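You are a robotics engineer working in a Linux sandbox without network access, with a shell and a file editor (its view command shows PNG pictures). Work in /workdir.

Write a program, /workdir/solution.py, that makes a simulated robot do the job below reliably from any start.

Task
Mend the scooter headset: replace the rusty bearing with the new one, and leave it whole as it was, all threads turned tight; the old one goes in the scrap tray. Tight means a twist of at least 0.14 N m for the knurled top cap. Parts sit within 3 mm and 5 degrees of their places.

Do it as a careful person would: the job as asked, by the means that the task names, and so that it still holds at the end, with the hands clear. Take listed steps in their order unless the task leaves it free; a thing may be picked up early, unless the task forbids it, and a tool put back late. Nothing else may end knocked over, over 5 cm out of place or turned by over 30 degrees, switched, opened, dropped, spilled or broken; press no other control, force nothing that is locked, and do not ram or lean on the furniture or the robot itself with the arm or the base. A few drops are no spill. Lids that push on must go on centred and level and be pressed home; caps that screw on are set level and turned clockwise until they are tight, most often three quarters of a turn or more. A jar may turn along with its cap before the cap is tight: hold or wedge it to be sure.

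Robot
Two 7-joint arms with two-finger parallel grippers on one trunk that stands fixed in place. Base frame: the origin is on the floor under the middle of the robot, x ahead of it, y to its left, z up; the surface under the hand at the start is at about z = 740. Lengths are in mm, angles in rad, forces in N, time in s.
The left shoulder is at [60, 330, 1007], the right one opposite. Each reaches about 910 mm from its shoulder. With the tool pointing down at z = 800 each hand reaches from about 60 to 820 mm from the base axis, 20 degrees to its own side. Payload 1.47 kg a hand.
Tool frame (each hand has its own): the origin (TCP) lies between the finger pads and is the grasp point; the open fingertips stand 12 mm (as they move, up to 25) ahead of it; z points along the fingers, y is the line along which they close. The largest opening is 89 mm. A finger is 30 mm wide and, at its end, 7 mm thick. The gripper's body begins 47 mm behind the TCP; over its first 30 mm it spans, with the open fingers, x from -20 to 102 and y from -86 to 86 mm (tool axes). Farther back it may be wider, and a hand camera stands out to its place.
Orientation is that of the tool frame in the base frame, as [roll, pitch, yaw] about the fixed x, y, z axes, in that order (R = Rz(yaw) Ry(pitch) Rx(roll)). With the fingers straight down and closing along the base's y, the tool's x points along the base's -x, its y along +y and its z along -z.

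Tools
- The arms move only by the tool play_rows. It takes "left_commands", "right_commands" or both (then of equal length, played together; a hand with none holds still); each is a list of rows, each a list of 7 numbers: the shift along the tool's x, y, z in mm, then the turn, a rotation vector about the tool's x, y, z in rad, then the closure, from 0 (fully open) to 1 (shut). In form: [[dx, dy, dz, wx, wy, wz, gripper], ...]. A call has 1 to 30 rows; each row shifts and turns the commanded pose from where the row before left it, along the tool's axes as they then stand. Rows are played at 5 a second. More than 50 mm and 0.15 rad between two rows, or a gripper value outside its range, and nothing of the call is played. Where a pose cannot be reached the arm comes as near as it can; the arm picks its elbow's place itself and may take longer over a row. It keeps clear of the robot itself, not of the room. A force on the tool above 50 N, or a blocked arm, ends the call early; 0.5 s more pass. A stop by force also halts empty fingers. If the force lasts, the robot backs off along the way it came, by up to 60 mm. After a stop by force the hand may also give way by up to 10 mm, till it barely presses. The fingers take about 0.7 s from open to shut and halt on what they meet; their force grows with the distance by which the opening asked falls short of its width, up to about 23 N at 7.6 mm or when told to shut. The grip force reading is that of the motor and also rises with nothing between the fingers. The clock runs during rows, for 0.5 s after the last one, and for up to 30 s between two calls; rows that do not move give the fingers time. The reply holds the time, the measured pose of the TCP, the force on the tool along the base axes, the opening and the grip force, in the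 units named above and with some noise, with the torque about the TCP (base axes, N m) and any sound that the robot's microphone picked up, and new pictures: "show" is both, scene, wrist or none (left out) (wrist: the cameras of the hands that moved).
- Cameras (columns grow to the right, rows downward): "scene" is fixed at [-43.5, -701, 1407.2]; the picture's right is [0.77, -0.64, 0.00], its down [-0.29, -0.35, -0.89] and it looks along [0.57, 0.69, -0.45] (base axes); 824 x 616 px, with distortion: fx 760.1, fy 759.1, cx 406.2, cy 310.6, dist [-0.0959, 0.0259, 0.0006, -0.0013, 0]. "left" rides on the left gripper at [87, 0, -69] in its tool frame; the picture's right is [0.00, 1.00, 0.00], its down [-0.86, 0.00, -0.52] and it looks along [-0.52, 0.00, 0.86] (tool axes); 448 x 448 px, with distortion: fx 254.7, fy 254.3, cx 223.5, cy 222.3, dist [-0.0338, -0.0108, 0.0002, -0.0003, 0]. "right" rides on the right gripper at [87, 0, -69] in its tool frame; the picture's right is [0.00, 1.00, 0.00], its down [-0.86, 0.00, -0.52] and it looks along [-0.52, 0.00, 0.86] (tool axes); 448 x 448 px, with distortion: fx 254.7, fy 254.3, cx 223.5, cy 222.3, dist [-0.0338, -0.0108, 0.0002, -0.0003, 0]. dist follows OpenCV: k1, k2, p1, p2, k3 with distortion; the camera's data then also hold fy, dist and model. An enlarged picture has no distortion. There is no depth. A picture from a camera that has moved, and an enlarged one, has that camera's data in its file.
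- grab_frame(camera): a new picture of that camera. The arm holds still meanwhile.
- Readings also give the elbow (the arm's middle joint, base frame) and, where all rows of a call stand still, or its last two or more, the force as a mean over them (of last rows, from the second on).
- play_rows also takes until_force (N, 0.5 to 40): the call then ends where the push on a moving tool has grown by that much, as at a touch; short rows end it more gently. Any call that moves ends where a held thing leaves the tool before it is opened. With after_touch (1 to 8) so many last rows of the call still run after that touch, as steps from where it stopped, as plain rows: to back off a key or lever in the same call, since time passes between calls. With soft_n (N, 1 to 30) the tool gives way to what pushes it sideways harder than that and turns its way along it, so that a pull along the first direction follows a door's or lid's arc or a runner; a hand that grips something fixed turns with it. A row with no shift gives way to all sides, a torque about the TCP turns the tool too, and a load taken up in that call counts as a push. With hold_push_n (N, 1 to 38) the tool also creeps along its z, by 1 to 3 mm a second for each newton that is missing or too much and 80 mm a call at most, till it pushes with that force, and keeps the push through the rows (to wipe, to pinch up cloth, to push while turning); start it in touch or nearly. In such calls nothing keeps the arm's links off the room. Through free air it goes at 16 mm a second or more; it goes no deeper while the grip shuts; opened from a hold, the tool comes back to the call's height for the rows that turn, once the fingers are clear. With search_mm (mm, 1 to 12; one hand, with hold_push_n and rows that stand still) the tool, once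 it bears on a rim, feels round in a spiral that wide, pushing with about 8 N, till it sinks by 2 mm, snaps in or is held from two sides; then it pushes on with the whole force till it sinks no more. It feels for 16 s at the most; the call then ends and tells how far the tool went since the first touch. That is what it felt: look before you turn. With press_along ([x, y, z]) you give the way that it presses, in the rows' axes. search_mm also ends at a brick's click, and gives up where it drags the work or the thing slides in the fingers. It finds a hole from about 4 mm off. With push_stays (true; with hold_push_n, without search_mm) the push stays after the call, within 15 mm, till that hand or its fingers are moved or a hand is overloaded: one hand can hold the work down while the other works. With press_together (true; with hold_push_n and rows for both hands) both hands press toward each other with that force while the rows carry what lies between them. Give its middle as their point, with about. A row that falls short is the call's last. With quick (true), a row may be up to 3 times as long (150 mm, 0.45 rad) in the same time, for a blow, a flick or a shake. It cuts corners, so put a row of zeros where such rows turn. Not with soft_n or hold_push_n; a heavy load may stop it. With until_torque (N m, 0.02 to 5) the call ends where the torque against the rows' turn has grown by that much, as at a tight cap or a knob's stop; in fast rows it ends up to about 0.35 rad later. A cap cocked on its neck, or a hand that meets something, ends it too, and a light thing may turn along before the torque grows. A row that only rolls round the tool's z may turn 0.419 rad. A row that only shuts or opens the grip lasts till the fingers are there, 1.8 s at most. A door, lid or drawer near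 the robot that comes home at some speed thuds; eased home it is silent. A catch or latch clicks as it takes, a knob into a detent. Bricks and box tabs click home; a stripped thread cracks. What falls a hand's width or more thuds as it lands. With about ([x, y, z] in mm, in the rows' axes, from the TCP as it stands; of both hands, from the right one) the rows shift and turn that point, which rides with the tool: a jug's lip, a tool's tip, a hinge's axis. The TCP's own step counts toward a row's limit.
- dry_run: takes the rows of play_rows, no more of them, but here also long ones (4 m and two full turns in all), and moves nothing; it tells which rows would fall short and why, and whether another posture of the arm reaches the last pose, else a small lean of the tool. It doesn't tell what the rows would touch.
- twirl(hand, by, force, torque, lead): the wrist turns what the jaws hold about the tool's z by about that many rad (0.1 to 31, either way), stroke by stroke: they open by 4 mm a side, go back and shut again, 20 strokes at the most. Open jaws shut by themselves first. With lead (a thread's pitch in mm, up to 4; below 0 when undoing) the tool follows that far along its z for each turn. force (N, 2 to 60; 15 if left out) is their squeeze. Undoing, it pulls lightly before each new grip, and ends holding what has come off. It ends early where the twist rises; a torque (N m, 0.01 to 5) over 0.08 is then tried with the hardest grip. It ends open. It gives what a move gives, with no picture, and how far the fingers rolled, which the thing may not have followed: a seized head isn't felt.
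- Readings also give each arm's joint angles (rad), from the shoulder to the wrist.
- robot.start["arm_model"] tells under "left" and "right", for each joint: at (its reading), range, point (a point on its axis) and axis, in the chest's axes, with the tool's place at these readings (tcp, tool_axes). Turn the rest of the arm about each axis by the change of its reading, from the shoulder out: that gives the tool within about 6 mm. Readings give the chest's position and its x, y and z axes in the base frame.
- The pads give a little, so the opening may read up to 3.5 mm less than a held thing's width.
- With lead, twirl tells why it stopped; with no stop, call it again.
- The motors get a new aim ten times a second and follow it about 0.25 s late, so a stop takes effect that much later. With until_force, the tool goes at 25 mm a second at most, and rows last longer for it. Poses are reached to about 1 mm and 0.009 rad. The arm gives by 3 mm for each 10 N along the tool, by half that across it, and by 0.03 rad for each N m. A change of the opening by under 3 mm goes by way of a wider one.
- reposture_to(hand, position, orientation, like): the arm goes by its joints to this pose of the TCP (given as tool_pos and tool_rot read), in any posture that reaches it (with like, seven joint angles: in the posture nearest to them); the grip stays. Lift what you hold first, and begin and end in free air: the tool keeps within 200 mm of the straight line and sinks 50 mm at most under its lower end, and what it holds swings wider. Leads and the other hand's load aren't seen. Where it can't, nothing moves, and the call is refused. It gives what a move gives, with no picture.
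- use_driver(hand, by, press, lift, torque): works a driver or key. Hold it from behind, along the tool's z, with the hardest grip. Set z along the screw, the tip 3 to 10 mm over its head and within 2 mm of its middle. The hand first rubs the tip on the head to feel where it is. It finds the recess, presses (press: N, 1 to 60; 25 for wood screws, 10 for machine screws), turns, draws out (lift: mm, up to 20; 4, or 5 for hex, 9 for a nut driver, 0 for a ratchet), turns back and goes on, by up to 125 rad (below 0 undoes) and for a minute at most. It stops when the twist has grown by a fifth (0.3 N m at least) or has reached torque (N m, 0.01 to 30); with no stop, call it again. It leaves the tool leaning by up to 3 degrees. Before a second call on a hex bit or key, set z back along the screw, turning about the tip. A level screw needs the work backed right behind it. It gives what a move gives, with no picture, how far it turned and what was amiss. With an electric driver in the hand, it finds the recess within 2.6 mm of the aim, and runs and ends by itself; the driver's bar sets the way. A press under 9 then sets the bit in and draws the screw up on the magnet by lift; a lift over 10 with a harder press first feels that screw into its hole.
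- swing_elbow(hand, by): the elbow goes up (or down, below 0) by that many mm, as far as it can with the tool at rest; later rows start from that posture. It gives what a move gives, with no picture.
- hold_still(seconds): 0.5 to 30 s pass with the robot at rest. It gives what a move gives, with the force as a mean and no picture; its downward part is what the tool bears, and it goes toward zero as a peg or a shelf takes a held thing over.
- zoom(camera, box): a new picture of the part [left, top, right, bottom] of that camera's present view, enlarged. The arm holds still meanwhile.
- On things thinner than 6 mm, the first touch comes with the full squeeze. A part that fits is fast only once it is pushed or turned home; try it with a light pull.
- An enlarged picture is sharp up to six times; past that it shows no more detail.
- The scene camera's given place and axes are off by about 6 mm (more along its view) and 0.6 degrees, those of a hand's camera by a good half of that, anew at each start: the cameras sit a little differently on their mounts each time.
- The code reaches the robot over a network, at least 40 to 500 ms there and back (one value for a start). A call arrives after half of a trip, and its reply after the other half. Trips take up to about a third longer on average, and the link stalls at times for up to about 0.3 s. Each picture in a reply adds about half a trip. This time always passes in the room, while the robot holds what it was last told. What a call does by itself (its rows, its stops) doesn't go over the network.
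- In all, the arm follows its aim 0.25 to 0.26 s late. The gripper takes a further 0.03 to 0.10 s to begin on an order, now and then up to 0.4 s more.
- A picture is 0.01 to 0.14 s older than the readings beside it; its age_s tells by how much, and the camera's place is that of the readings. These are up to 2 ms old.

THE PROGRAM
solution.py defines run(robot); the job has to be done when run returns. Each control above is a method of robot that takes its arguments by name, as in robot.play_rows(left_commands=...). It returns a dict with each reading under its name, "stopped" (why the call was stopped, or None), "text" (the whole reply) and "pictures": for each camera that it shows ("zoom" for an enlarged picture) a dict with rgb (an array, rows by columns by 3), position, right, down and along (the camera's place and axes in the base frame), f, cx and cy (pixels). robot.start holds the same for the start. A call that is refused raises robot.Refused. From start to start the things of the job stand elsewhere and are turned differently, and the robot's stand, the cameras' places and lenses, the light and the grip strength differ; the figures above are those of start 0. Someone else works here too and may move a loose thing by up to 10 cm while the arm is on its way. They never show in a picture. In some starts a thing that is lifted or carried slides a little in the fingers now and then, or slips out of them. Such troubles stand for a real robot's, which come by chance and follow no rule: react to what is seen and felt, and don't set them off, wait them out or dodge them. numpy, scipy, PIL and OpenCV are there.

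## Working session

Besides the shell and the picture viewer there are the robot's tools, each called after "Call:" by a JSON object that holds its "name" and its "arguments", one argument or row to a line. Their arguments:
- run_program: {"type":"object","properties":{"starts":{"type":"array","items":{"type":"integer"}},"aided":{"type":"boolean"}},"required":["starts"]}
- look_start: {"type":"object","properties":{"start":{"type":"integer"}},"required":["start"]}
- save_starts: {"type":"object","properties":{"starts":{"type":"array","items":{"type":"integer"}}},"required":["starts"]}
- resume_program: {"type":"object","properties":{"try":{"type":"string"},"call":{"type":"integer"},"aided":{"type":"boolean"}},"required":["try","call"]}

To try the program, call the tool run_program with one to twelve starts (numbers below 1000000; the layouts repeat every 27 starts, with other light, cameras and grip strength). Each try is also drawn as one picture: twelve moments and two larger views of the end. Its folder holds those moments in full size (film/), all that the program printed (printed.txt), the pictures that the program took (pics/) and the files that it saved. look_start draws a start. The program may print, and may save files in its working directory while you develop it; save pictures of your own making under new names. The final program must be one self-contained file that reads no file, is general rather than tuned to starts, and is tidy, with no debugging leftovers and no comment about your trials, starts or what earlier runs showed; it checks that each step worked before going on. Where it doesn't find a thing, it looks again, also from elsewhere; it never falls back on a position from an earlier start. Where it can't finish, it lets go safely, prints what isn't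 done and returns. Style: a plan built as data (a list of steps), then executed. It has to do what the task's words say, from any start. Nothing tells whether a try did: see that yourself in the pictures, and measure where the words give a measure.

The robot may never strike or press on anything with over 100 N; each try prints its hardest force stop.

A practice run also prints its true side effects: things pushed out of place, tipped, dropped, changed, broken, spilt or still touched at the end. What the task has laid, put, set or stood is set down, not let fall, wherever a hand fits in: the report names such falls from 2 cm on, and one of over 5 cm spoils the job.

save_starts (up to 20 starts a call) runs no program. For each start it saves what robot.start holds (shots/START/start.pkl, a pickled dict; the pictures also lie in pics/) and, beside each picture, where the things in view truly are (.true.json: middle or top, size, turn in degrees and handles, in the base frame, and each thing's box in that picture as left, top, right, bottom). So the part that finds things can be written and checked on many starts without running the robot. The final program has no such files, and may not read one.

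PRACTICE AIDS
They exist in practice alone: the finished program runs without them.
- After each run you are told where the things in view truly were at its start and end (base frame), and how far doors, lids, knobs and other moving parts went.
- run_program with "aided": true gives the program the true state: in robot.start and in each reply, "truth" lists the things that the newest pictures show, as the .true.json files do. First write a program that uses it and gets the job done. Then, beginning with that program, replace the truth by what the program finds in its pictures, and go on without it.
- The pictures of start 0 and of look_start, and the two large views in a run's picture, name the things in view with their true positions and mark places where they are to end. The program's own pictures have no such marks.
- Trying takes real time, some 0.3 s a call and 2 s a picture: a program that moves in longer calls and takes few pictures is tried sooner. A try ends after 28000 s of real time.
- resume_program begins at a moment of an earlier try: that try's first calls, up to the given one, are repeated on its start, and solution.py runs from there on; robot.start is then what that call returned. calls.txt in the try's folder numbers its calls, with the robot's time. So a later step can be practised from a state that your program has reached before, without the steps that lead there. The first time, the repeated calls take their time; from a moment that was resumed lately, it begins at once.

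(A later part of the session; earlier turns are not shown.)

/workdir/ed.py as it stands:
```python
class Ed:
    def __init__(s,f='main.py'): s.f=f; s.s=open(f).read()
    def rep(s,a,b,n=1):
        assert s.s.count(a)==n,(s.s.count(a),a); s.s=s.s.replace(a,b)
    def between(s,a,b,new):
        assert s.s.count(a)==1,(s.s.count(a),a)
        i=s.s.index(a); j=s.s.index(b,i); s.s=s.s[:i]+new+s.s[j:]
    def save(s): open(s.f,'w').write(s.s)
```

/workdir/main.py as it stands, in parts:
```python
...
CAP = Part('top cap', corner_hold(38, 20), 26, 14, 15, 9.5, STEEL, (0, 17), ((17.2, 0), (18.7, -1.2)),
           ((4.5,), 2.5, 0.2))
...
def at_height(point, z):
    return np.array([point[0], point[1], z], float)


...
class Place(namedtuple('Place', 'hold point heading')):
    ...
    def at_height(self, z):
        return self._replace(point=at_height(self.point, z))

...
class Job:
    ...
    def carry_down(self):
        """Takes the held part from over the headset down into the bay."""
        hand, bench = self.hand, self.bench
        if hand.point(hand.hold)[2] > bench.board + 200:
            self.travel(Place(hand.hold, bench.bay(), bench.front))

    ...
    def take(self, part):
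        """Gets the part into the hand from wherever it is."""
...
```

```bash
cd /workdir && sed -n 1240,1760p main.py
```

```text
        return share > 0.3 and apart(top, self.bench.top) < 3 and self.bare_clamp(view) < 0.2

    def threaded(self, part, view):
        """Whether the picture shows the part at its seat or hanging on the steerer above it."""
        rises = np.arange(4, 2 - part.seat, 4)
        return self.seated(part, view) or any(self.ring_share(part, view, rise) > 0.65 for rise in rises)

    def on_top(self, part, view):
        """Whether the picture shows the part lying on top of the headset."""
        top = self.bench.top
        if part is CAP:
            return self.bare_clamp(view) < 0.85
        return fit_circles(view, top, STEERER_EDGES, 4, 0)[1] < 0.6 or spots(view, part, top + part.height / 2 * UP, 15)

    def see_in_hand(self, part):
        """Measures how the part sits in the fingers."""
        hand = self.hand
        now = hand.place(part.hold)
        view = hand.look_at(now.point + part.grip * UP, 85)
        top, share = fit_circles(view, now.point + part.grip * UP, part.edges, 6, 8)
        if share < 0.3:
            raise Mishap(f'the {part.name} does not sit right in the fingers')
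        self.offset, self.lean = (top - now.point) @ hand.axes, part.hold.lean
        if part is CLAMP:
            foot, share = fit_circles(view, top - CLAMP.height * UP, BORE_EDGE, 7, 0)
            if share > 0.45:
                self.lean = now.hold.lean - math.degrees(math.atan2((foot - top) @ unit(now.heading), CLAMP.height))
        return view

    def held_top(self, part):
        return self.hand.point(part.hold) + self.hand.axes @ self.offset

    def holding_at(self, part, top, heading):
        """The place that has the held part upright, with its top centre at top."""
        place = Place(part.hold, top, heading).leaning(self.lean)
        return place.moved(-place.axes @ self.offset)

    # ------------------------------------------------------------ loose parts

    def grip(self, part, rest, heading, lean, play):
        """The place at which to take a loose part with that heading and lean."""
        across = unit(heading + 90)
        lugs = 0 if rest.lugs is None else abs(rest.lugs @ across)
        lugs_out = max(0, (CLAMP.hold.width / 2 + LUGS) * lugs + 10 * math.sqrt(max(0, 1 - lugs ** 2)) - 20.3)
        ends = min(1, abs(rest.axis @ across))
        width = part.hold.width * math.sqrt(1 - ends ** 2) + part.body * ends + lugs_out
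        point = rest.middle + (lugs_out and lugs_out / 2 * np.sign(rest.lugs @ across)) * across
        if abs(rest.axis[2]) > 0.9:
            depth = part.grip if rest.axis[2] > 0 or part is CLAMP else part.body - 1.2
            if part is CAP and rest.axis[2] > 0 and not rest.sure:
                depth = part.height - 4
            return Place(corner_hold(width, lean, play), point + (part.body / 2 - depth) * UP, heading)
        height = max(point[2] - 5, self.bench.footing(part, point) + 2 + 15 * math.sin(math.radians(abs(lean))))
        return Place(Hold(width, lean, 0, play), at_height(point, height), heading)

    def grips(self, part, rest, failed):
        """The ways to take a loose part. The note is the lean at which to lay it down again, if it must be.

        The best takes it as the headset needs it, the next best tilts it upright, and the rest only move it.
        """
        tilt = angle_between(rest.axis, UP)
        level = abs(rest.axis[2]) > 0.9
        along = rest.lugs if level else rest.axis
        for turn, lean, play in product(range(0, 360, 10 if along is None else 30), LEANS, (18, 10)):
            heading = in_wrist_range(turn if along is None else bearing_of(along) + turn)
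            place = self.grip(part, rest, heading, lean, play)
            square = along is None or turn % 180 == 0
            sense = -np.sign(lean + 0.1) if level else np.sign(rest.axis @ unit(heading))
            after = lean + sense * min(tilt, 90 if part is CLAMP else TOPPLE)
            if rest.sure and lean == part.hold.lean and (along is None or turn == 180):
                cost, after = 0, None
            elif tilt > 20 and square and LEAN_LIMITS[0] <= after <= LEAN_LIMITS[1]:
                cost = 150 + 0.3 * abs(after - 20)
            else:
                cost, after = 400 + 0.5 * abs(lean - 20) + (0 if square else 40 if turn % 90 == 0 else 150), lean
            cost += 0.3 * abs(heading - self.bench.front) + 5 * (18 - play)
            cost += 250 * sum(place.resembles(other, 15) for other in failed)
            yield Option(cost, place, -35 * UP, after)
            if lean >= 45:
                yield Option(cost + 40, place, 80 * place.axes[:, 2], after)

    def laying_heading(self, part, rest, place, lean):
        """The heading at which a part that was taken at that place comes to lie handily at that lean."""
        turn = Place(place.hold, place.point, 0).leaning(lean).axes @ place.axes.T
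        if abs((turn @ rest.axis)[2]) < (0.85 if lean == place.hold.lean else 0.2):
            return self.bench.front + (100 - bearing_of(turn @ rest.axis)) % 180 - 100
        if part is CLAMP:
            return in_wrist_range(self.bench.rear - bearing_of(turn @ rest.lugs))
        return place.heading

    def close_on(self, part, place, slack=0):
        """Comes to the place with the open fingers round the part and takes hold of it, if it can."""
        hand = self.hand
        if hand.move(place, step=10, until_force=7) and np.linalg.norm(hand.point(place.hold) - place.point) > 3:
            return False
        hand.trim(place)
        return hand.grasp(part, place.hold, slack)

    def draw_from_wall(self, part, rest):
        """Draws a ring that lies flat by the tray's wall to the tray's middle; True if it tried to."""
        hand, bench = self.hand, self.bench
        by_wall = bench.in_tray(rest.middle) and not bench.in_tray(rest.middle, part.hold.width / 2 + 18)
        if not by_wall or part in (CAP, CLAMP) or abs(rest.axis[2]) < 0.9:
            return False
        bore = at_height(rest.middle, bench.ground(rest.middle) + 2.5)
        way = unit(bearing_of(bench.tray.mean(0) - bore))
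        hand.open_for(HOOK)
        option = self.go_to_best((Option(40 * abs(way @ unit(heading)) + 0.3 * abs(heading - bench.front),
                                         Place(HOOK, bore, heading), -45 * UP)
                                  for heading in range(-140, 215, 10)), but=part)
        if option is None:
            return False
        if not hand.move(option.place, step=10, until_force=5) or hand.point(HOOK)[2] < bore[2] + 2:
            hand.shift((apart(bore, bench.tray.mean(0)) + 7) * way, step=5, until_force=6)
            bench.note_loose(part, hand.point(HOOK) - 7 * way)
        hand.shift(45 * UP, step=15)
        return True

    def pick_up(self, part):
        """Takes a loose part; if it lies awkwardly, lays it down in a better way until it can be taken well."""
        hand, bench, failed, shunned, used = self.hand, self.bench, [], [], []
        for attempt in range(12):
            rest = self.locate(part, shunned)
            if attempt < 3 and self.draw_from_wall(part, rest):
                continue
            option = self.go_to_best(self.grips(part, rest, failed), but=part)
            if option is None and self.ease_arm(always=True):
                option = self.go_to_best(self.grips(part, rest, failed), but=part)
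            if option is None or sum(apart(rest.middle, place.point) < 15 for place in failed) > 3:
                shunned.append(rest.middle)
                continue
            hand.open_for(option.place.hold)
            if not self.close_on(part, option.place, slack=0 if option.note is None else 15):
                failed.append(option.place)
                bench.fallen.add(part)
                hand.open_for(option.place.hold)
                hand.move(option.place.moved(-option.way_in), step=15)
                continue
            del bench.lying[part]
            if hand.shift(-option.way_in, step=5, until_force=12):
                raise Mishap(f'the {part.name} is caught on something')
            if option.note is None:
                return
            self.lay_down(option.note, self.laying_heading(part, rest, option.place, option.note), used=used)
            used.append(bench.lying[part].middle)
        raise Mishap(f'the {part.name} cannot be taken up')

    def berths(self, lean, heading, distance=0, used=()):
        """The ways to lay the held part on a free spot, about that distance from the bay, away from used spots."""
        bench, part, bay = self.bench, self.hand.load, self.bench.bay()
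        wanted = part.hold.width / 2 + (35 if part in (CAP, CLAMP) else 20)
        for side, back in product((ROW, ROW - 35, ROW + 35), range(-280, 470, 20)):
            spot = bench.spot(side, back)
            room = bench.room_at(spot)
            if room < wanted - 12 or bench.in_tray(spot) or (distance and apart(spot, bay) < 65):
                continue
            cost = (abs(side - ROW) + 0.15 * abs(apart(spot, bay) - distance) + 4 * max(0, wanted - room)
                    + strain(Place(part.hold, spot, bench.front)) + 60 * sum(apart(spot, old) < 50 for old in used))
            for turn in (0, -25, 25, -50, 50, -90, 90, -130, 130, 180):
                place = Place(self.hand.hold._replace(lean=lean, play=18), spot, in_wrist_range(heading + turn))
                balls = hand_balls(place)
                lowest = min(underside(balls[:FINGER_BALLS]) - 0.5, underside(balls[FINGER_BALLS:]) - 3)
                rise = bench.board - lowest
                yield Option(cost + 0.015 * turn ** 2, place.moved(rise * UP), (rise - 50) * UP)

    def lay_down(self, lean, heading, distance=0, used=()):
        """Lowers the held part on a free spot, at that lean and heading if that can be, and lets go."""
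        hand, bench, part = self.hand, self.bench, self.hand.load
        now = hand.place(hand.hold)
        option = (self.go_to_best(self.berths(lean, heading, distance, used))
                  or self.go_to_best(self.berths(now.hold.lean, now.heading)))
        if option is None and now.point[2] > bench.board + 100:
            raise Mishap(f'there is no room for the {part.name}')
        hand.move(option.place if option else now.at_height(bench.ground(now.point)), step=3, until_force=2.5)
        bench.lying[part] = Rest(hand.point(hand.hold))
        hand.set_opening(hand.opening + 18)
        hand.shift(45 * UP, step=15)

    def carry_down(self):
        """Takes the held part from over the headset down into the bay."""
        hand, bench = self.hand, self.bench
        if hand.point(hand.hold)[2] > bench.board + 200:
            self.travel(Place(hand.hold, bench.bay(), bench.front))

    def put_aside(self, part):
        """Takes the part off and lays it in the row; the first go farthest, so that none is carried over another."""
        bench = self.bench
        self.take(part)
        self.carry_down()
        self.lay_down(part.hold.lean, bench.front, 40 * len(bench.stack) + 30)
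        self.locate(part)

    def scrap(self, part):
        """Sets the part down in the middle of the tray."""
        hand, bench = self.hand, self.bench
        self.take(part)
        for _ in range(4):
            middle = at_height(bench.tray.mean(0), bench.ground(bench.tray.mean(0)) + part.height)
            option = self.go_to_best(
                Option(0.3 * abs(heading - bench.front),
                       Place(part.hold._replace(play=12), middle - part.grip * UP, heading), -80 * UP)
                for heading in range(-140, 215, 10))
            corners = option and tray_corners(hand.look(), bench.tray.mean(0), 200)
            if corners is None:
                self.find_tray()
                continue
            bench.tray = corners
            if apart(corners.mean(0), middle) < 12:
                break
        else:
            raise Mishap('the scrap tray cannot be made out')
        middle, heading = at_height(bench.tray.mean(0), middle[2]), option.place.heading
        self.see_in_hand(part)
        hand.move(self.holding_at(part, middle + 30 * UP, heading))
        touched = hand.move(self.holding_at(part, middle - 7 * UP, heading), step=3, until_force=2.5)
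        if not touched or self.held_top(part)[2] > middle[2] + 12:
            hand.shift(45 * UP)
            raise Mishap(f'the {part.name} did not come to stand in the tray')
        bench.lying[part] = Rest(middle - part.body / 2 * UP)
        hand.open_for(option.place.hold)
        hand.shift(85 * UP, step=15)
        corners = tray_corners(hand.look(), bench.tray.mean(0), 200)
        if corners is None:
            self.find_tray()
        else:
            bench.tray = corners
        seen = fit_circles(hand.look_at(middle, 100), middle, part.edges, 8, 4)[1] > 0.3
        if not (seen and bench.in_tray(middle)) and not bench.in_tray(self.locate(part).middle):
            raise Mishap(f'the {part.name} is not in the tray')

    # ------------------------------------------------------------ the stack

    def take(self, part):
        """Gets the part into the hand from wherever it is."""
        if part not in self.bench.stack:
            self.pick_up(part)
            self.see_in_hand(part)
        elif part is CAP:
            self.unscrew_cap()
        else:
            self.pull_off(part)

    def lift_off(self, part, hold):
        """Draws the held part up off the steerer; False if it sticks."""
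        hand, bench = self.hand, self.bench
        height = max(bench.top[2] + part.height - part.grip + 12, hand.point(hold)[2])
        clear = Place(hold, at_height(bench.top, height), hand.heading)
        for _ in range(5):
            if not hand.move(clear, step=5, until_force=8):
                if part in bench.stack:
                    bench.stack.remove(part)
                return True
            if hand.force[2] < -20:
                break
        return False

    def pull_off(self, part):
        hand, bench = self.hand, self.bench
        self.ease_arm()
        heading = in_wrist_range(self.clamp_heading() + 180) if part is CLAMP else bench.front
        hand.open_for(part.hold)
        view = self.look_at_headset(part)
        if part in bench.fallen and not self.threaded(part, view):
            hand.lost = part
            raise Mishap(f'the {part.name} is not on the steerer')
        self.travel(Place(part.hold, bench.top + 25 * UP, heading))
        hanging = np.arange(10, 10 - part.seat, 10) if part in bench.fallen else ()
        for rise in (0, 0.8, -0.8, *hanging):
            if self.close_on(part, Place(part.hold, bench.seat(part) + (rise - part.grip) * UP, heading)):
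                break
            hand.open_for(part.hold)
        else:
            if part in bench.fallen:
                bench.note_loose(part, bench.top)
            raise Mishap(f'the fingers did not close on the {part.name}')
        if not self.lift_off(part, part.hold):
            raise Mishap(f'the {part.name} sticks on the steerer')

    def thread_on(self, part, heading):
        """Lowers the held part over the steerer, or the cap into it, till it is seated."""
        hand, bench = self.hand, self.bench
        for _ in range(3):
            hand.move(self.holding_at(part, bench.top + (part.height + 6) * UP, heading))
            view = self.see_in_hand(part)
            if part is not CAP:
                self.sight_steerer(view)
            if part is CLAMP:
                heading = hand.heading + wrap(bench.rear - lug_heading(view, self.held_top(part)))
            mouth = bench.top + part.height * UP
            place = self.holding_at(part, mouth + 3 * UP, heading)
            hand.move(place)
            hand.trim(place, 0.5)
            entry = 4 if part is CAP else 10
            hand.move(self.holding_at(part, mouth - (entry + 5) * UP, heading), step=2, until_force=3.5)
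            if self.held_top(part)[2] < mouth[2] - entry:
                break
        else:
            raise Mishap(f'the {part.name} does not go on')
        if part is CAP:
            return
        for _ in range(6):
            hand.move(self.holding_at(part, bench.seat(part) - 3 * UP, heading), step=4, until_force=6)
            if self.held_top(part)[2] < bench.seat(part)[2] + 1.8 or hand.force[2] > 12:
                break
        if self.held_top(part)[2] > bench.seat(part)[2] + 4.5:
            raise Mishap(f'the {part.name} does not go down to its seat')

    def bring(self, part, heading):
        """Takes the part and puts it on the steerer, still held."""
        hand, bench = self.hand, self.bench
        self.take(part)
        if hand.point(part.hold)[2] > bench.board + 200:
            self.see_in_hand(part)
        elif abs(hand.heading - bench.front) < WIDE_TURN:
            self.travel(Place(part.hold, bench.bay(), bench.front))
        self.travel(Place(part.hold, at_height(bench.top, bench.carry_height(part)), heading))
        self.thread_on(part, heading)
        bench.stack.append(part)

    def leave_headset(self, hold):
        """Opens the fingers and rises clear of the steerer."""
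        hand, bench = self.hand, self.bench
        hand.open_for(hold)
        hand.shift(max(bench.carry_height(PURPLE) + 4 - hand.point(hold)[2], 1) * UP, step=20)

    def fit(self, part):
        self.bring(part, self.bench.front)
        self.leave_headset(part.hold)
        if not self.seated(part, self.look_at_headset(part)):
            raise Mishap(f'the {part.name} is not seen at its seat')
        if part is CLAMP and abs(wrap(self.clamp_heading() - self.bench.rear)) > 3.2:
            raise Mishap('the bar clamp is not in line with the scooter')

    # ------------------------------------------------------------ the cap

    def turn_cap(self, height, end, **limit):
        """Turns about the steerer to that heading, following the thread from that height."""
        hand = self.hand
        start = Place(CAP.hold, at_height(self.bench.top, height), hand.heading)
        rise = THREAD_PITCH * (end - start.heading) / 360
        way = path([start, start.moved(rise * UP)._replace(heading=end)], 40)
        return hand.follow([place.pose for place in way], **limit)

    def regrip_cap(self, height, heading):
        hand = self.hand
        hand.open_for(CAP.hold)
        place = Place(CAP.hold, at_height(self.bench.top, height), heading)
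        hand.move(place.moved(UP), place)
        hand.trim(place, 1.2)
        if not hand.grasp(CAP, CAP.hold):
            raise Mishap('the fingers did not close on the top cap')

    def come_round_cap(self):
        hand, bench = self.hand, self.bench
        self.ease_arm()
        hand.open_for(CAP.hold)
        self.travel(Place(CAP.hold, bench.seat(CAP) + 16 * UP, self.cap_heading(0)))
        round_cap = Place(CAP.hold, bench.seat(CAP) - (CAP.grip - 1) * UP, self.cap_heading(0))
        if hand.move(round_cap, step=10, until_force=8):
            raise Mishap('something is in the way of the fingers at the top cap')

    def unscrew_cap(self):
        hand, bench = self.hand, self.bench
        lowest = bench.seat(CAP)[2] - CAP.grip
        self.come_round_cap()
        for stroke in range(30):
            self.regrip_cap(lowest + min(stroke * THREAD_PITCH * STROKE / 360, 4.5), self.cap_heading(-STROKE / 2))
            self.turn_cap(hand.point(CAP.hold)[2], self.cap_heading(STROKE / 2))
            if not hand.shift(20 * UP, step=2, until_force=5 + max(0, hand.force[2])):
                bench.stack.remove(CAP)
                return
        raise Mishap('the top cap does not come off')

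    def screw_on_cap(self):
        hand, bench = self.hand, self.bench
        start, end = self.cap_heading(STROKE / 2), self.cap_heading(-STROKE / 2)
        lowest = bench.seat(CAP)[2] - CAP.grip
        if CAP in bench.stack:
            self.come_round_cap()
            self.regrip_cap(lowest + 2, start)
        else:
            self.bring(CAP, start)
            bench.strokes = 0
        height = hand.point(CAP.hold)[2] - 0.5
        for _ in range(24):
            if self.turn_cap(height, end, until_torque=0.12) and bench.strokes:
                break
            bench.strokes += 1
            height = max(height - THREAD_PITCH * STROKE / 360, lowest)
            self.regrip_cap(height, start)
        else:
            raise Mishap('the top cap does not get tight')
        if bench.strokes * STROKE < LEAST_TURN:
            self.leave_headset(CAP.hold)
            self.put_aside(CAP)
            raise Mishap('the top cap jammed before it was down')
        self.regrip_cap(lowest, start)
        slack = hand.steady_twist()
        for _ in range(15):
            self.turn_cap(lowest, hand.heading - 3)
            if hand.twist - slack > 2.2 * TIGHT:
                break
        twist = hand.steady_twist() - slack
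        hand.open_for(CAP.hold)
        hand.move(Place(CAP.hold, at_height(bench.top, lowest + 1), self.cap_heading(0)))
        self.leave_headset(CAP.hold)
        if twist < 1.3 * TIGHT:
            raise Mishap('the top cap is not tight')

    def check_headset(self):
        bench = self.bench
        if abs(wrap(self.clamp_heading() - bench.rear)) > 4.5:
            raise Mishap('the bar clamp has turned')
        top, share = fit_circles(self.hand.look_at(bench.seat(CAP), 85), bench.seat(CAP), CAP.edges, 3, 8)
        if share < 0.3 or top[2] > bench.seat(CAP)[2] + 5:
            raise Mishap('the top cap does not sit down on the clamp')

    # ------------------------------------------------------------ after a mishap

    def recover(self):
        """Gets the hand empty and clear of the work, and notes where the part in hand has ended."""
        hand, bench = self.hand, self.bench
        if bench is None:
            return
        hand.play(hand.still(3))
        part, point = hand.load or hand.lost, hand.point(hand.hold)
        at_headset = bench.at_headset(point)
        on_steerer = at_headset and abs(hand.opening - STEERER_WIDTH) < 2 and point[2] < bench.top[2] + 1
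        if hand.lost:
            bench.fallen.add(part)
            if hand.closure == 1 and hand.opening > 4 and not on_steerer:
                hand.load, hand.load_width, hand.lost = part, hand.opening, None
        if hand.load and (not at_headset or self.lift_off(part, hand.hold)):
            self.carry_down()
            self.lay_down(hand.hold.lean, bench.front)
            return
        hand.lost = part
        if at_headset:
            self.leave_headset(corner_hold(COVER.hold.width, hand.hold.lean))
        else:
            hand.set_opening(max(hand.opening, hand.hold.width + hand.hold.play))
            if point[2] < bench.top[2]:
                hand.shift(30 * UP, step=5, until_force=10)
        if part:
            self.note_loss(part, point)

    def note_loss(self, part, point):
        """Looks whether a part that left the fingers at that point is on the headset."""
        bench = self.bench
        self.hand.lost = None
        bench.note_loose(part, bench.bay() if bench.at_headset(point) else point)
        view = self.look_at_headset(part)
        if self.threaded(part, view):
            bench.stack.append(part)
            del bench.lying[part]
        elif self.on_top(part, view):
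            bench.note_loose(part, bench.top)

    def let_go(self):
        """The last resort: lowers what the hand holds till it touches something, and opens."""
        hand = self.hand
        if hand.load:
            hand.move(hand.place(hand.hold).at_height(self.bench.board - BOARD_THICK), step=4, until_force=3)
        hand.set_opening(OPEN)

    def withdraw(self):
        self.travel(Place(RING, self.bench.spot(130, 120, BOARD_DROP + 130), self.bench.front))
        self.hand.set_opening(OPEN)


# ---------------------------------------------------------------- the plan

Step = namedtuple('Step', 'words action things', defaults=((),))
UPPER_RINGS = (CLAMP, PURPLE, GOLD, COVER, BLUE)
PLAN = [
    Step('move the left arm out of the way', Job.rest_left_arm),
    Step('find the headset', Job.find_headset),
    Step('find the scrap tray', Job.find_tray),
    Step('find the new bearing', Job.find_new_bearing),
    Step('unscrew the top cap and put it aside', Job.put_aside, (CAP,)),
    Step('measure the open headset', Job.calibrate, (CLAMP,)),
    *[Step(f'take off the {part.name}', Job.put_aside, (part,)) for part in UPPER_RINGS],
    Step('put the rusty bearing in the scrap tray', Job.scrap, (OLD,)),
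    *[Step(f'fit the {part.name}', Job.fit, (part,)) for part in (NEW, *reversed(UPPER_RINGS))],
    Step('screw the top cap on tight', Job.screw_on_cap),
    Step('check the headset', Job.check_headset),
    Step('take the hand away', Job.withdraw),
]
TRIES = 6


def carry_out(job, step, after_mishap=False):
    """Tries the step until it works; tells the last trouble if it never does."""
    last = None
    for _ in range(TRIES):
        try:
            if after_mishap:
                job.recover()
            step.action(job, *step.things)
            return None
        except (Mishap, job.robot.Refused) as trouble:
            after_mishap, last = True, trouble
    return last


def run(robot):
    job = Job(robot)
    for number, step in enumerate(PLAN):
        trouble = carry_out(job, step)
        if trouble:
            if job.bench and carry_out(job, PLAN[-1], after_mishap=True):
                carry_out(job, Step('let go', Job.let_go))
            print(f'Stopped because {trouble}. Not done:', '; '.join(left.words for left in PLAN[number:-1]))
            return
    print('The headset is mended.')
```

```bash
cd /workdir && cat t27.py mkcases.py mix.py lg.py scen_tray.py inject.py && cat dev.py
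```

```text
import sys,pickle,numpy as np,collections,cv2
from multiprocessing import Pool
import main as m
from t25 import PARTS
C=pickle.load(open('cases.pkl','rb'))
def view(c):
    pic=dict(c['pic']); pic['rgb']=cv2.imdecode(pic['rgb'],1); return m.View(pic,c['mount'],c['bal'])
def one(k):
    c=C[k]; part=PARTS[c['nm']]; t=c['t']; m.DEBUG=[]
    rest=m.make_out(view(c),part,c['guess'],c['ground'],True)
    if rest is None: res='miss' if c['near'] else 'ok'
    elif not t or m.apart(rest.middle,t['centre'])>30: res='phantom'
    else:
        tilt=m.angle_between(rest.axis,m.UP); tt=t['tilt']
        if part.underside is None and part is not m.CLAMP or 15<tt<165 and part not in (m.CAP,m.CLAMP): tt=min(tt,180-tt); tilt=min(tilt,180-tilt)
        res=f"wrong{tilt:.0f}/{t['tilt']} d{m.apart(rest.middle,t['centre']):.0f}" if m.apart(rest.middle,t['centre'])>9 or abs(tilt-tt)>12 else 'ok'+('S' if rest.sure else '')
    return k,c['run'],c['i'],c['nm'],t['tilt'] if c['near'] else None,res,m.DEBUG
if __name__=='__main__':
    ks=[k for k,c in enumerate(C) if eval(sys.argv[1],dict(c=c,nm=c['nm'],tilt=c['t']['tilt'] if c['near'] else -1,k=k))]
    with Pool(2) as p: R=p.map(one,ks,4)
    print(sorted(collections.Counter((r[3],-1 if r[4] is None else round(r[4]/20)*20,r[5][:5]) for r in R).items()))
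    pickle.dump(R,open('last.pkl','wb'))
    for r in R:
        if not r[5].startswith('ok') or len(sys.argv)>2: print(*r)
import sys,glob,pickle,numpy as np,cv2
from shots import load
import main as m
from t14 import NAMES
from t25 import balance,PARTS
C=[]
for p in sorted(sum((glob.glob(f'runs/{pre}_*') for pre in sys.argv[1].split(',')),[])):
    r=p[5:]
    try: S=load(r)
    except Exception: continue
    if not S[0]['truth']: continue
    bal=balance(S)
    for i,s in enumerate(S):
        if not(s['truth'] and s['tag'].startswith('inspect<locate')): continue
        T={t['name']:t for t in s['truth']}; nm=s['tag'].split(':')[1].split('<')[0]; part=PARTS[nm]; t=T.get(NAMES[part])
        v=m.View(s['pic'],s['mount'],bal); tray=T.get('scrap tray')
        ground=1058 if t and t['centre'][2]>1000 and s['pos'][2]>1100 and m.apart(s['pos'],t['centre'])<40 else 752
        if tray and t and ground<800:
            d=(np.array(t['centre'])-tray.get('centre',tray.get('top')))@m.attitude(tray['yaw'],0)
            if max(abs(d[0]),abs(d[1]))<60 and min(abs(d[0]),abs(d[1]))<48: ground=756
        ray=v.ray(np.array(v.rgb.shape[1::-1])/2); c=v.position+ray*(ground+part.height-v.position[2])/ray[2]
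        near=bool(t and abs(t['centre'][2]-ground)<40 and m.apart(t['centre'],c)<30)
        pic=dict(s['pic']); pic['rgb']=cv2.imencode('.png',pic['rgb'])[1]
        C.append(dict(run=r,i=i,nm=nm,pic=pic,mount=s['mount'],bal=bal,t=t,near=near,guess=c,ground=ground))
pickle.dump(C,open('cases.pkl','wb')); print(len(C))
import collections
print(sorted(collections.Counter((c['nm'],round(c['t']['tilt']/10)*10 if c['near'] else -1) for c in C).items()))
import sys
from shots import load,sheet
# python3 mix.py cols size RUN:idx,idx RUN:call@...   (c123 = first picture at or after that call)
items=[]
for a in sys.argv[3:]:
    run,idx=a.split(':'); S=load(run if '_' in run else run.replace('s','_start'))
    for i in idx.split(','):
        i=next(k for k,s in enumerate(S) if s['n']>=int(i[1:])) if i[0]=='c' else int(i)
        items.append((f"{run} {i} c{S[i]['n']} {S[i]['tag'][:26]}",S[i]['pic']['rgb']))
sheet(items,'view/a.png',int(sys.argv[1]),int(sys.argv[2]))
import sys,re
run,a,b=sys.argv[1],int(sys.argv[2]),int(sys.argv[3]); on=False
for l in open(f'runs/{run}/log.txt'):
    m=re.match(r'(\d+) ',l)
    if m: on=a<=int(m.group(1))<=b
    if on:
        l=l.replace('np.float64','').replace("'until_force': ",'uf').replace("'until_torque': ",'ut').replace(' (right hand)','').replace('the force on the tool changed by as much as was asked','FORCE')
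        l=re.sub(r"; the commanded pose now.*",'',l)
        if len(sys.argv)<5: l=re.sub(r' q\[[^]]*\]','',l)
        print(l.rstrip()[:230].replace(', ',','))

# ---- practice only: let rings fall into the tray, to exercise taking them out again
import random
NAMES = {CAP: 'knurled top cap', CLAMP: 'orange bar clamp', PURPLE: 'purple headset spacer', GOLD: 'gold headset spacer', COVER: 'black dust cover', BLUE: 'blue centring ring', OLD: 'rusty bearing', NEW: 'new bearing'}
DONE = set(); RND = []
_take = Job.take
def _take_and_drop(job, part):
    _take(job, part)
    hand, bench = job.hand, job.bench
    if not RND:
        RND.append(random.Random(repr(job.robot.start['right_joint angles']) + 'c')); RND.append({OLD, *RND[0].sample([PURPLE, GOLD, COVER, BLUE], 2)})
    if part in DONE or part not in RND[1]: return
    DONE.add(part); rnd = RND[0]; mid = bench.tray.mean(0)
    for _ in range(20):
        corner = bench.tray[rnd.randrange(4)]
        aim = at_height(mid + rnd.uniform(0.4, 0.62) * (corner - mid), bench.board + rnd.uniform(70, 170))
        if job.go_to_best(Option(abs(h - 90), Place(part.hold, aim, h)) for h in range(-60, 200, 30)): break
    hand.set_opening(hand.opening + 18); hand.lost = part
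    msg = f'  DROP call {job.robot.n} {part.name}'; LOG.append(msg); print(msg)
    raise Mishap('dropped')
Job.take = _take_and_drop
_locate = Job.locate
def _told(self, part, *a):
    TRUTH.pop(NAMES[part], None); n = self.robot.n
    try: rest = _locate(self, part, *a)
    except Mishap:
        print('    truth', TRUTH.get(NAMES[part], {}).get('centre')); raise
    t = TRUTH.get(NAMES[part]); b = self.bench
    wall = cv2.pointPolygonTest(b.tray[:, :2].astype(np.float32), tuple(rest.middle[:2]), True)
    msg = f"    locate {n}-{self.robot.n} {part.name} wall {wall:.0f} tilt {angle_between(rest.axis, UP):.0f}/{t and t['tilt']} sure {rest.sure}; miss {t and r1(rest.middle - t['centre'])}"
    LOG.append(msg)
    if not rest.sure or not t or apart(rest.middle, t['centre']) > 7 or wall > -25: print(msg[:170].replace(', ', ','))
    return rest
Job.locate = _told
def engage(job):
    if CAP not in job.bench.stack: job.bring(CAP, job.cap_heading(0))
    job.leave_headset(CAP.hold)
PLAN[-3:-1] = [Step('cap', engage)]

# ---- practice only: let go of the load now and then, to exercise the recovery
import random
NAMES = {CAP: 'knurled top cap', CLAMP: 'orange bar clamp', PURPLE: 'purple headset spacer', GOLD: 'gold headset spacer', COVER: 'black dust cover', BLUE: 'blue centring ring', OLD: 'rusty bearing', NEW: 'new bearing'}
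RATE = {CAP: 2.0, CLAMP: 2.0}
PER_MM, MOST = 1 / 2800, 4
INJ = dict(rnd=None, n=0, last=None)
_getattr = Spy.__getattr__
def _inject(s, name):
    call = _getattr(s, name)
    if name != 'play_rows': return call
    def play(**kw):
        job = JOB[0]; hand = job.hand; rows = kw['right_commands']
        if INJ['rnd'] is None: INJ['rnd'] = random.Random(repr(s.start['right_joint angles']) + 'a')
        rnd = INJ['rnd']; part = hand.load
        if part and part not in job.bench.stack and INJ['n'] < MOST and INJ['last'] is not part and 'until_force' not in kw:
            for k, row in enumerate(rows):
                if rnd.random() < np.linalg.norm(row[:3]) * PER_MM * RATE.get(part, 1) and len(rows) < 29:
                    rows = [list(r) for r in rows] + hand.still(2)
                    for r in rows[k:k + 2]: r[6] = max(0.0, 1 - (hand.opening + 16) / OPEN)
                    kw['right_commands'] = rows; INJ['n'] += 1; INJ['last'] = part
                    at = hand.point(hand.hold) + hand.axes @ np.sum([r[:3] for r in rows[:k + 1]], 0)
                    msg = f'  INJECT call {s.n + 1} {part.name} at {r1(job.bench.local(at))}'; LOG.append(msg); print(msg)
                    break
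        return call(**kw)
    return play
Spy.__getattr__ = _inject
_locate = Job.locate
def _told(self, part, *a):
    TRUTH.pop(NAMES[part], None); n = self.robot.n
    try: rest = _locate(self, part, *a)
    except Mishap:
        print('    truth', TRUTH.get(NAMES[part], {}).get('centre')); raise
    t = TRUTH.get(NAMES[part])
    msg = f"    locate {n}-{self.robot.n} {part.name} {r1(self.bench.local(rest.middle))} tilt {angle_between(rest.axis, UP):.0f} sure {rest.sure}; miss {t and r1(rest.middle - t['centre'])} { t and {k: v for k, v in t.items() if k not in ('name', 'centre', 'box', 'yaw')} }"
    LOG.append(msg)
    if not rest.sure or not t or apart(rest.middle, t['centre']) > 7: print(msg[:170].replace(', ', ','))
    return rest
Job.locate = _told
def engage(job):
    if CAP not in job.bench.stack: job.bring(CAP, job.cap_heading(0))
    job.leave_headset(CAP.hold)
PLAN[-3:-1] = [Step('cap', engage)]


# ================= development harness =================
import pickle, sys, traceback, time
SHOTS, LOG, TRUTH = [], [], {}
def _callers():
    f = sys._getframe(2); out = []
    while f is not None:
        n = f.f_code.co_name
        if isinstance(f.f_locals.get('self'), Job) and n not in ('_go', 'travel', 'go_to_best'):
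            p = f.f_locals.get('part'); out.append(n + (':' + p.name.split()[0] if isinstance(p, Part) else ''))
        f = f.f_back
    return '<'.join(out[:2])
def r1(v): return np.round(np.array(v, float), 1).tolist()
class Spy:
    def __init__(s, robot): s.r = robot; s.start = robot.start; s.Refused = robot.Refused; s.n = 0; s.t = 0; s.state = robot.start
    def __getattr__(s, name):
        fn = getattr(s.r, name)
        def call(**kw):
            s.n += 1; who = _callers(); r = fn(**kw)
            for t in r.get('truth') or []: TRUTH[t['name']] = t
            if 'right_tool_pos' in r:
                s.state = r; s.t = r['t']; h = JOB[0].hand if JOB else None
                R = Rotation.from_euler('xyz', r['right_tool_rot']).as_matrix()
                extra = [l[:160] for l in r['text'].split('\n') if not l.startswith(('left_', 'right_', 'chest', 't:', 'right joints allow', 'left joints allow', 'truth'))]
                LOG.append(f"{s.n} t{s.t} {who} {name if name != 'play_rows' else len(kw['right_commands'])} { {k: round(v, 2) for k, v in kw.items() if k.startswith(('until', 'hold', 'soft'))} or ''} p{r['right_tool_pos']} h{bearing_of(R[:, 1]) + 90:.1f} w{r['right_grip_width']} F{r.get('right_mean force', r['right_ft_force'])} T{r['right_wrist_torque'][2]} q{np.round(r['right_joint angles'], 2).tolist() + np.round(r['right_elbow']).astype(int).tolist()} {extra or ''}")
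            elif name == 'dry_run' and 'fall short' in r['text']: LOG.append(f'{s.n} DRY {r["text"][:200]}')
            for k, p in (r.get('pictures') or {}).items():
                q = dict(p); q['rgb'] = cv2.imencode('.png', p['rgb'])[1]
                SHOTS.append(dict(tag=who, n=s.n, pic=q, pos=s.state['right_tool_pos'], rot=s.state['right_tool_rot'], truth=r.get('truth'), mount=JOB[0].hand.mount.copy(), balance=JOB[0].hand.balance.copy(), top=JOB[0].bench and JOB[0].bench.top))
                LOG.append(f"{s.n} PIC {len(SHOTS) - 1} {who}")
            return r
        return call
JOB = []
def _spy(name, fmt):
    fn = globals()[name]
    def wrapped(*a, **k):
        out = fn(*a, **k); LOG.append(f'      {name} {fmt(a, out)}'); return out
    globals()[name] = wrapped
_spy('fit_circles', lambda a, o: f'{np.round(o[0], 2).tolist()} d{r1(o[0] - a[1])} share {o[1]:.2f}')
_spy('spots', lambda a, o: f'{a[1].name} ' + ' '.join(f'{r1(p)}' for p in o[:4]))
_spy('make_out', lambda a, o: o and f'{a[1].name} {r1(o.middle)} axis{r1(o.axis)} lugs{o.lugs is not None and r1(o.lugs)} sure {o.sure}')
_spy('solve_mount', lambda a, o: f'{np.round(o[0][:3], 2)} {np.round(np.degrees(o[0][3:]), 2)} {np.round(o[1], 2)} miss {o[2]:.2f}')
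_spy('white_balance', lambda a, o: f'{np.round(o, 2)}')
_spy('lug_heading', lambda a, o: f'{o:.1f}')
_spy('tray_corners', lambda a, o: None if o is None else f'{r1(o.mean(0))} {r1([apart(o[0], o[1]), apart(o[1], o[2])])}')
_best = Job.go_to_best
def _go(self, options, but=None):
    t = time.process_time(); o = _best(self, options, but)
    LOG.append(f'      option {o and (round(o.cost), r1(o.place.hold), r1(o.place.point), round(o.place.heading), r1(o.way_in), o.note and round(o.note))} cpu {time.process_time() - t:.1f}'); return o
Job.go_to_best = _go
_init = Job.__init__
def _job_init(self, robot): _init(self, robot); JOB.append(self)
Job.__init__ = _job_init
_minit = Mishap.__init__
def _mishap(self, *a):
    _minit(self, *a); n = JOB[0].robot.n
    LOG.append(f'!!! {a[0]}'); print(f'  ! call {n} t{JOB[0].robot.t} {_callers()}: {a[0][:90]}')
Mishap.__init__ = _mishap
_run = run
def run(robot):
    spy = Spy(robot)
    try: _run(spy)
    except Exception: print(traceback.format_exc()[-900:])
    finally:
        print('calls', spy.n, 'pics', len(SHOTS), 't', spy.t)
        open('log.txt', 'w').write('\n'.join(LOG) + '\n'); pickle.dump(SHOTS, open('shots.pkl', 'wb'))
```

```bash
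cd /workdir; ls runs | tail -30
```

```text
# notes (mm)
board top 752; steerer top 1057; cap 1046-1072 (head 14, D38, pitch 1, free after ~3.5 turns), clamp 1018-1058 D40 lugs -y,
purple 1008.5-1018 D36, gold 998.7-1008.5, cover 988-999 D48, blue 983-992 D37, bearing 977-986 D42; new bearing on stand foot 762; tray floor 756, rim 777, 130x100
right arm does all, tool(heading,45) camera up, sharp pad corner at tool (-15,0,tip(w)); left wall ~Y0+530 (left forearm bulges ~130)
opening only w+12 gives a harmless 'held thing left the tool' stop later; w+18 fine
main.py = program, dev.py = debug harness; cat both > solution.py for tests
027_start302
027_start303
027_start304
027_start305
027_start306
027_start307
027_start308
027_start309
027_start310
027_start311
027_start312
027_start313
031_start310
031_start311
031_start314
031_start315
031_start316
031_start317
031_start318
031_start319
031_start320
031_start321
031_start322
031_start323
032_start130
032_start131
032_start132
032_start133
032_start134
032_start317
```

```bash
cd /workdir && python3 - <<'E'
from ed import Ed
e=Ed()
e.rep('''        self.take(part)
        for _ in range(4):
            middle = at_height(bench.tray.mean(0), bench.ground''','''        self.take(part)
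        self.carry_down()
        for _ in range(4):
            middle = at_height(bench.tray.mean(0), bench.ground''')
e.rep("if miss > 0.9 or min","if miss > (1.5 if part is CAP else 0.9) or min")
e.save()
E
time OMP_NUM_THREADS=1 python3 t27.py "nm=='top'" all | awk '{print}' | cut -c1-150 | head -150
```

```text
[(('top', -1, 'ok'), 82), (('top', -1, 'phant'), 6), (('top', 0, 'ok'), 3), (('top', 0, 'okS'), 91), (('top', 40, 'ok'), 22), (('top', 40, 'wrong'), 4
1 021_start100 12 top 0 okS []
15 021_start101 12 top 0 okS []
23 021_start102 12 top 0 okS []
24 021_start102 14 top 0 okS []
33 021_start103 12 top 0 okS []
34 021_start103 14 top 0 okS []
52 021_start103 76 top 0 okS []
54 021_start104 12 top None ok []
55 021_start104 14 top 41 ok [(np.float32(0.68), np.float32(0.69), np.float32(0.14))]
56 021_start104 15 top 41 ok [(np.float32(0.5), np.float32(0.6), np.float32(0.16))]
57 021_start104 16 top 0 okS []
58 021_start104 18 top 0 okS []
79 021_start104 82 top 0 okS []
81 021_start105 12 top 0 okS []
100 021_start105 72 top 0 okS []
102 021_start106 12 top 0 okS []
120 021_start106 80 top 0 okS []
122 021_start107 12 top 0 okS []
136 021_start108 12 top 0 okS []
137 021_start108 14 top 0 okS []
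153 021_start108 71 top 0 okS []
155 021_start109 12 top 0 okS []
164 021_start110 12 top 41 ok [(np.float32(0.58), np.float32(0.79), np.float32(0.24))]
165 021_start110 14 top 41 ok [(np.float32(0.62), np.float32(0.68), np.float32(0.21))]
166 021_start110 15 top 0 okS []
167 021_start110 17 top 0 okS []
180 021_start111 12 top 0 ok []
205 024_start100 12 top 0 okS [(np.float32(0.81), np.float32(0.63), np.float32(0.13))]
222 024_start100 72 top 0 okS []
223 024_start100 75 top 41 ok [(np.float32(0.46), np.float32(0.69), np.float32(0.19))]
224 024_start100 76 top 41 ok [(np.float32(0.59), np.float32(0.61), np.float32(0.21))]
225 024_start100 77 top 0 okS []
227 024_start101 12 top 0 okS []
249 024_start101 80 top 0 okS []
251 024_start102 13 top None ok []
252 024_start102 15 top None ok [(np.float32(0.08), np.float32(0.18), np.float32(0.11))]
253 024_start102 16 top None ok [(np.float32(0.15), np.float32(0.22), np.float32(0.14))]
254 024_start102 17 top None ok []
255 024_start102 20 top 180 ok []
256 024_start102 21 top 41 ok [(np.float32(0.56), np.float32(0.67), np.float32(0.13))]
257 024_start102 22 top 41 ok [(np.float32(0.59), np.float32(0.72), np.float32(0.2))]
258 024_start102 23 top 0 okS []
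259 024_start102 25 top 0 okS []
284 024_start102 95 top 0 okS []
286 024_start103 13 top 0 okS []
287 024_start103 15 top 0 okS []
310 024_start103 84 top 0 okS []
312 024_start104 13 top None ok [(np.float32(-0.2), np.float32(0.0), np.float32(0.03))]
313 024_start104 15 top 41 ok [(np.float32(0.59), np.float32(0.68), np.float32(0.16))]
314 024_start104 16 top 0 okS []
315 024_start104 18 top 0 okS []
331 024_start105 12 top 0 okS []
349 024_start105 75 top 0 okS []
351 024_start106 12 top 0 okS []
371 024_start106 76 top 0 okS []
373 024_start107 12 top 0 okS []
391 024_start107 74 top 0 okS []
393 024_start108 12 top 0 ok []
409 024_start108 72 top 0 okS []
410 024_start108 75 top 35 wrong0/35 d2 []
411 024_start108 76 top 88 wrong0/88 d1 []
412 024_start108 78 top None ok []
413 024_start108 79 top None ok []
414 024_start108 80 top None ok []
415 024_start108 82 top None phantom [(np.float32(0.4), np.float32(0.57), np.float32(0.16))]
416 024_start108 83 top None ok []
417 024_start108 86 top None ok [(np.float32(0.37), np.float32(0.33), np.float32(0.15))]
418 024_start108 87 top None ok []
419 024_start108 88 top None ok []
420 024_start108 90 top 88 wrong0/88 d2 [(np.float32(0.79), np.float32(0.76), np.float32(0.75))]
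421 024_start108 92 top None ok []
422 024_start108 94 top None ok [(np.float32(0.1), np.float32(0.24), np.float32(0.14))]
423 024_start108 96 top None ok []
424 024_start108 97 top None ok [(np.float32(-0.01), np.float32(0.13), np.float32(0.0))]
425 024_start108 98 top None ok [(np.float32(0.2), np.float32(0.32), np.float32(0.14))]
426 024_start108 99 top None ok [(np.float32(0.37), np.float32(0.29), np.float32(0.19))]
427 024_start108 100 top None ok [(np.float32(0.27), np.float32(0.15), np.float32(0.07))]
428 024_start108 101 top None ok [(np.float32(0.11), np.float32(0.17), np.float32(0.15))]
429 024_start108 102 top None ok []
430 024_start108 104 top None ok []
431 024_start108 105 top None ok [(np.float32(0.14), np.float32(0.17), np.float32(0.23))]
432 024_start108 106 top None ok []
433 024_start108 107 top None ok [(np.float32(0.16), np.float32(0.23), np.float32(0.1))]
434 024_start108 108 top None ok [(np.float32(-0.01), np.float32(-0.03), np.float32(0.01))]
435 024_start108 110 top None ok [(np.float32(-0.04), np.float32(-0.05), np.float32(0.01))]
436 024_start108 112 top None ok [(np.float32(0.04), np.float32(0.16), np.float32(0.19))]
437 024_start108 113 top None ok [(np.float32(0.35), np.float32(0.36), np.float32(0.31))]
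438 024_start108 114 top None ok [(np.float32(0.13), np.float32(0.05), np.float32(0.02))]
439 024_start108 116 top 88 wrong180/88 d1 []
440 024_start108 119 top None phantom [(np.float32(0.39), np.float32(0.58), np.float32(0.17))]
441 024_start108 121 top None ok [(np.float32(0.12), np.float32(0.1), np.float32(0.0))]
442 024_start108 122 top None ok [(np.float32(0.06), np.float32(0.0), np.float32(0.05))]
443 024_start108 123 top None ok []
444 024_start108 126 top None ok [(np.float32(0.02), np.float32(-0.0), np.float32(0.01))]
445 024_start108 127 top None ok [(np.float32(0.18), np.float32(0.29), np.float32(0.18))]
446 024_start108 129 top None ok []
447 024_start108 130 top None phantom [(np.float32(0.11), np.float32(0.56), np.float32(0.01))]
448 024_start108 132 top None ok [(np.float32(0.12), np.float32(0.19), np.float32(0.19))]
449 024_start108 135 top None ok [(np.float32(0.09), np.float32(0.07), np.float32(0.01))]
450 024_start108 137 top None ok []
451 024_start108 138 top None ok [(np.float32(0.0), np.float32(-0.03), np.float32(0.0))]
452 024_start108 140 top None ok [(np.float32(0.11), np.float32(0.29), np.float32(0.26))]
453 024_start108 141 top None ok [(np.float32(-0.04), np.float32(-0.01), np.float32(0.01))]
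454 024_start108 144 top None ok [(np.float32(-0.08), np.float32(0.05), np.float32(0.01))]
455 024_start108 145 top None phantom [(np.float32(0.02), np.float32(0.5), np.float32(0.01))]
456 024_start108 146 top None ok []
457 024_start108 148 top None ok []
458 024_start108 151 top None phantom [(np.float32(0.4), np.float32(0.61), np.float32(0.17))]
459 024_start108 153 top None ok [(np.float32(0.15), np.float32(0.09), np.float32(0.01))]
460 024_start108 154 top None ok [(np.float32(0.03), np.float32(0.04), np.float32(0.04))]
461 024_start108 155 top None ok []
462 024_start108 158 top None ok [(np.float32(0.01), np.float32(0.03), np.float32(0.0))]
463 024_start108 159 top None ok [(np.float32(0.2), np.float32(0.27), np.float32(0.2))]
464 024_start108 161 top None ok []
465 024_start108 162 top None ok [(np.float32(0.08), np.float32(0.22), np.float32(0.01))]
466 024_start108 164 top None ok [(np.float32(0.14), np.float32(0.21), np.float32(0.16))]
467 024_start108 167 top None ok [(np.float32(-0.01), np.float32(-0.04), np.float32(0.01))]
468 024_start108 169 top None ok []
469 024_start108 170 top None ok []
470 024_start108 171 top None ok []
471 024_start108 173 top None ok [(np.float32(0.25), np.float32(0.18), np.float32(0.04))]
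473 024_start109 12 top 0 okS []
489 024_start109 69 top 0 okS []
490 024_start109 72 top 0 okS []
491 024_start109 73 top 0 okS []
493 024_start110 13 top 0 okS []
494 024_start110 15 top 0 okS []
520 024_start111 12 top 0 okS []
541 024_start111 77 top 0 okS []
543 026_start112 13 top 0 okS []
544 026_start112 15 top 0 okS []
573 026_start112 88 top 0 okS []
575 026_start113 12 top 0 okS []
591 026_start113 71 top 0 okS []
593 026_start114 13 top 0 okS []
594 026_start114 14 top 0 okS []
595 026_start114 16 top 0 okS []
613 026_start114 82 top 0 okS []
615 026_start115 12 top 0 okS []
639 026_start115 81 top 0 okS []
640 026_start115 84 top None ok []
641 026_start115 86 top 180 ok []
642 026_start115 87 top 41 ok [(np.float32(0.29), np.float32(0.59), np.float32(0.09))]
643 026_start115 88 top 41 ok [(np.float32(0.44), np.float32(0.64), np.float32(0.18))]
644 026_start115 89 top 0 okS []
646 026_start116 12 top 0 okS []
661 026_start116 65 top 0 okS []
663 026_start117 13 top 0 okS []
664 026_start117 15 top 0 okS []
real	0m26.492s
user	0m48.349s
sys	0m3.207s
```

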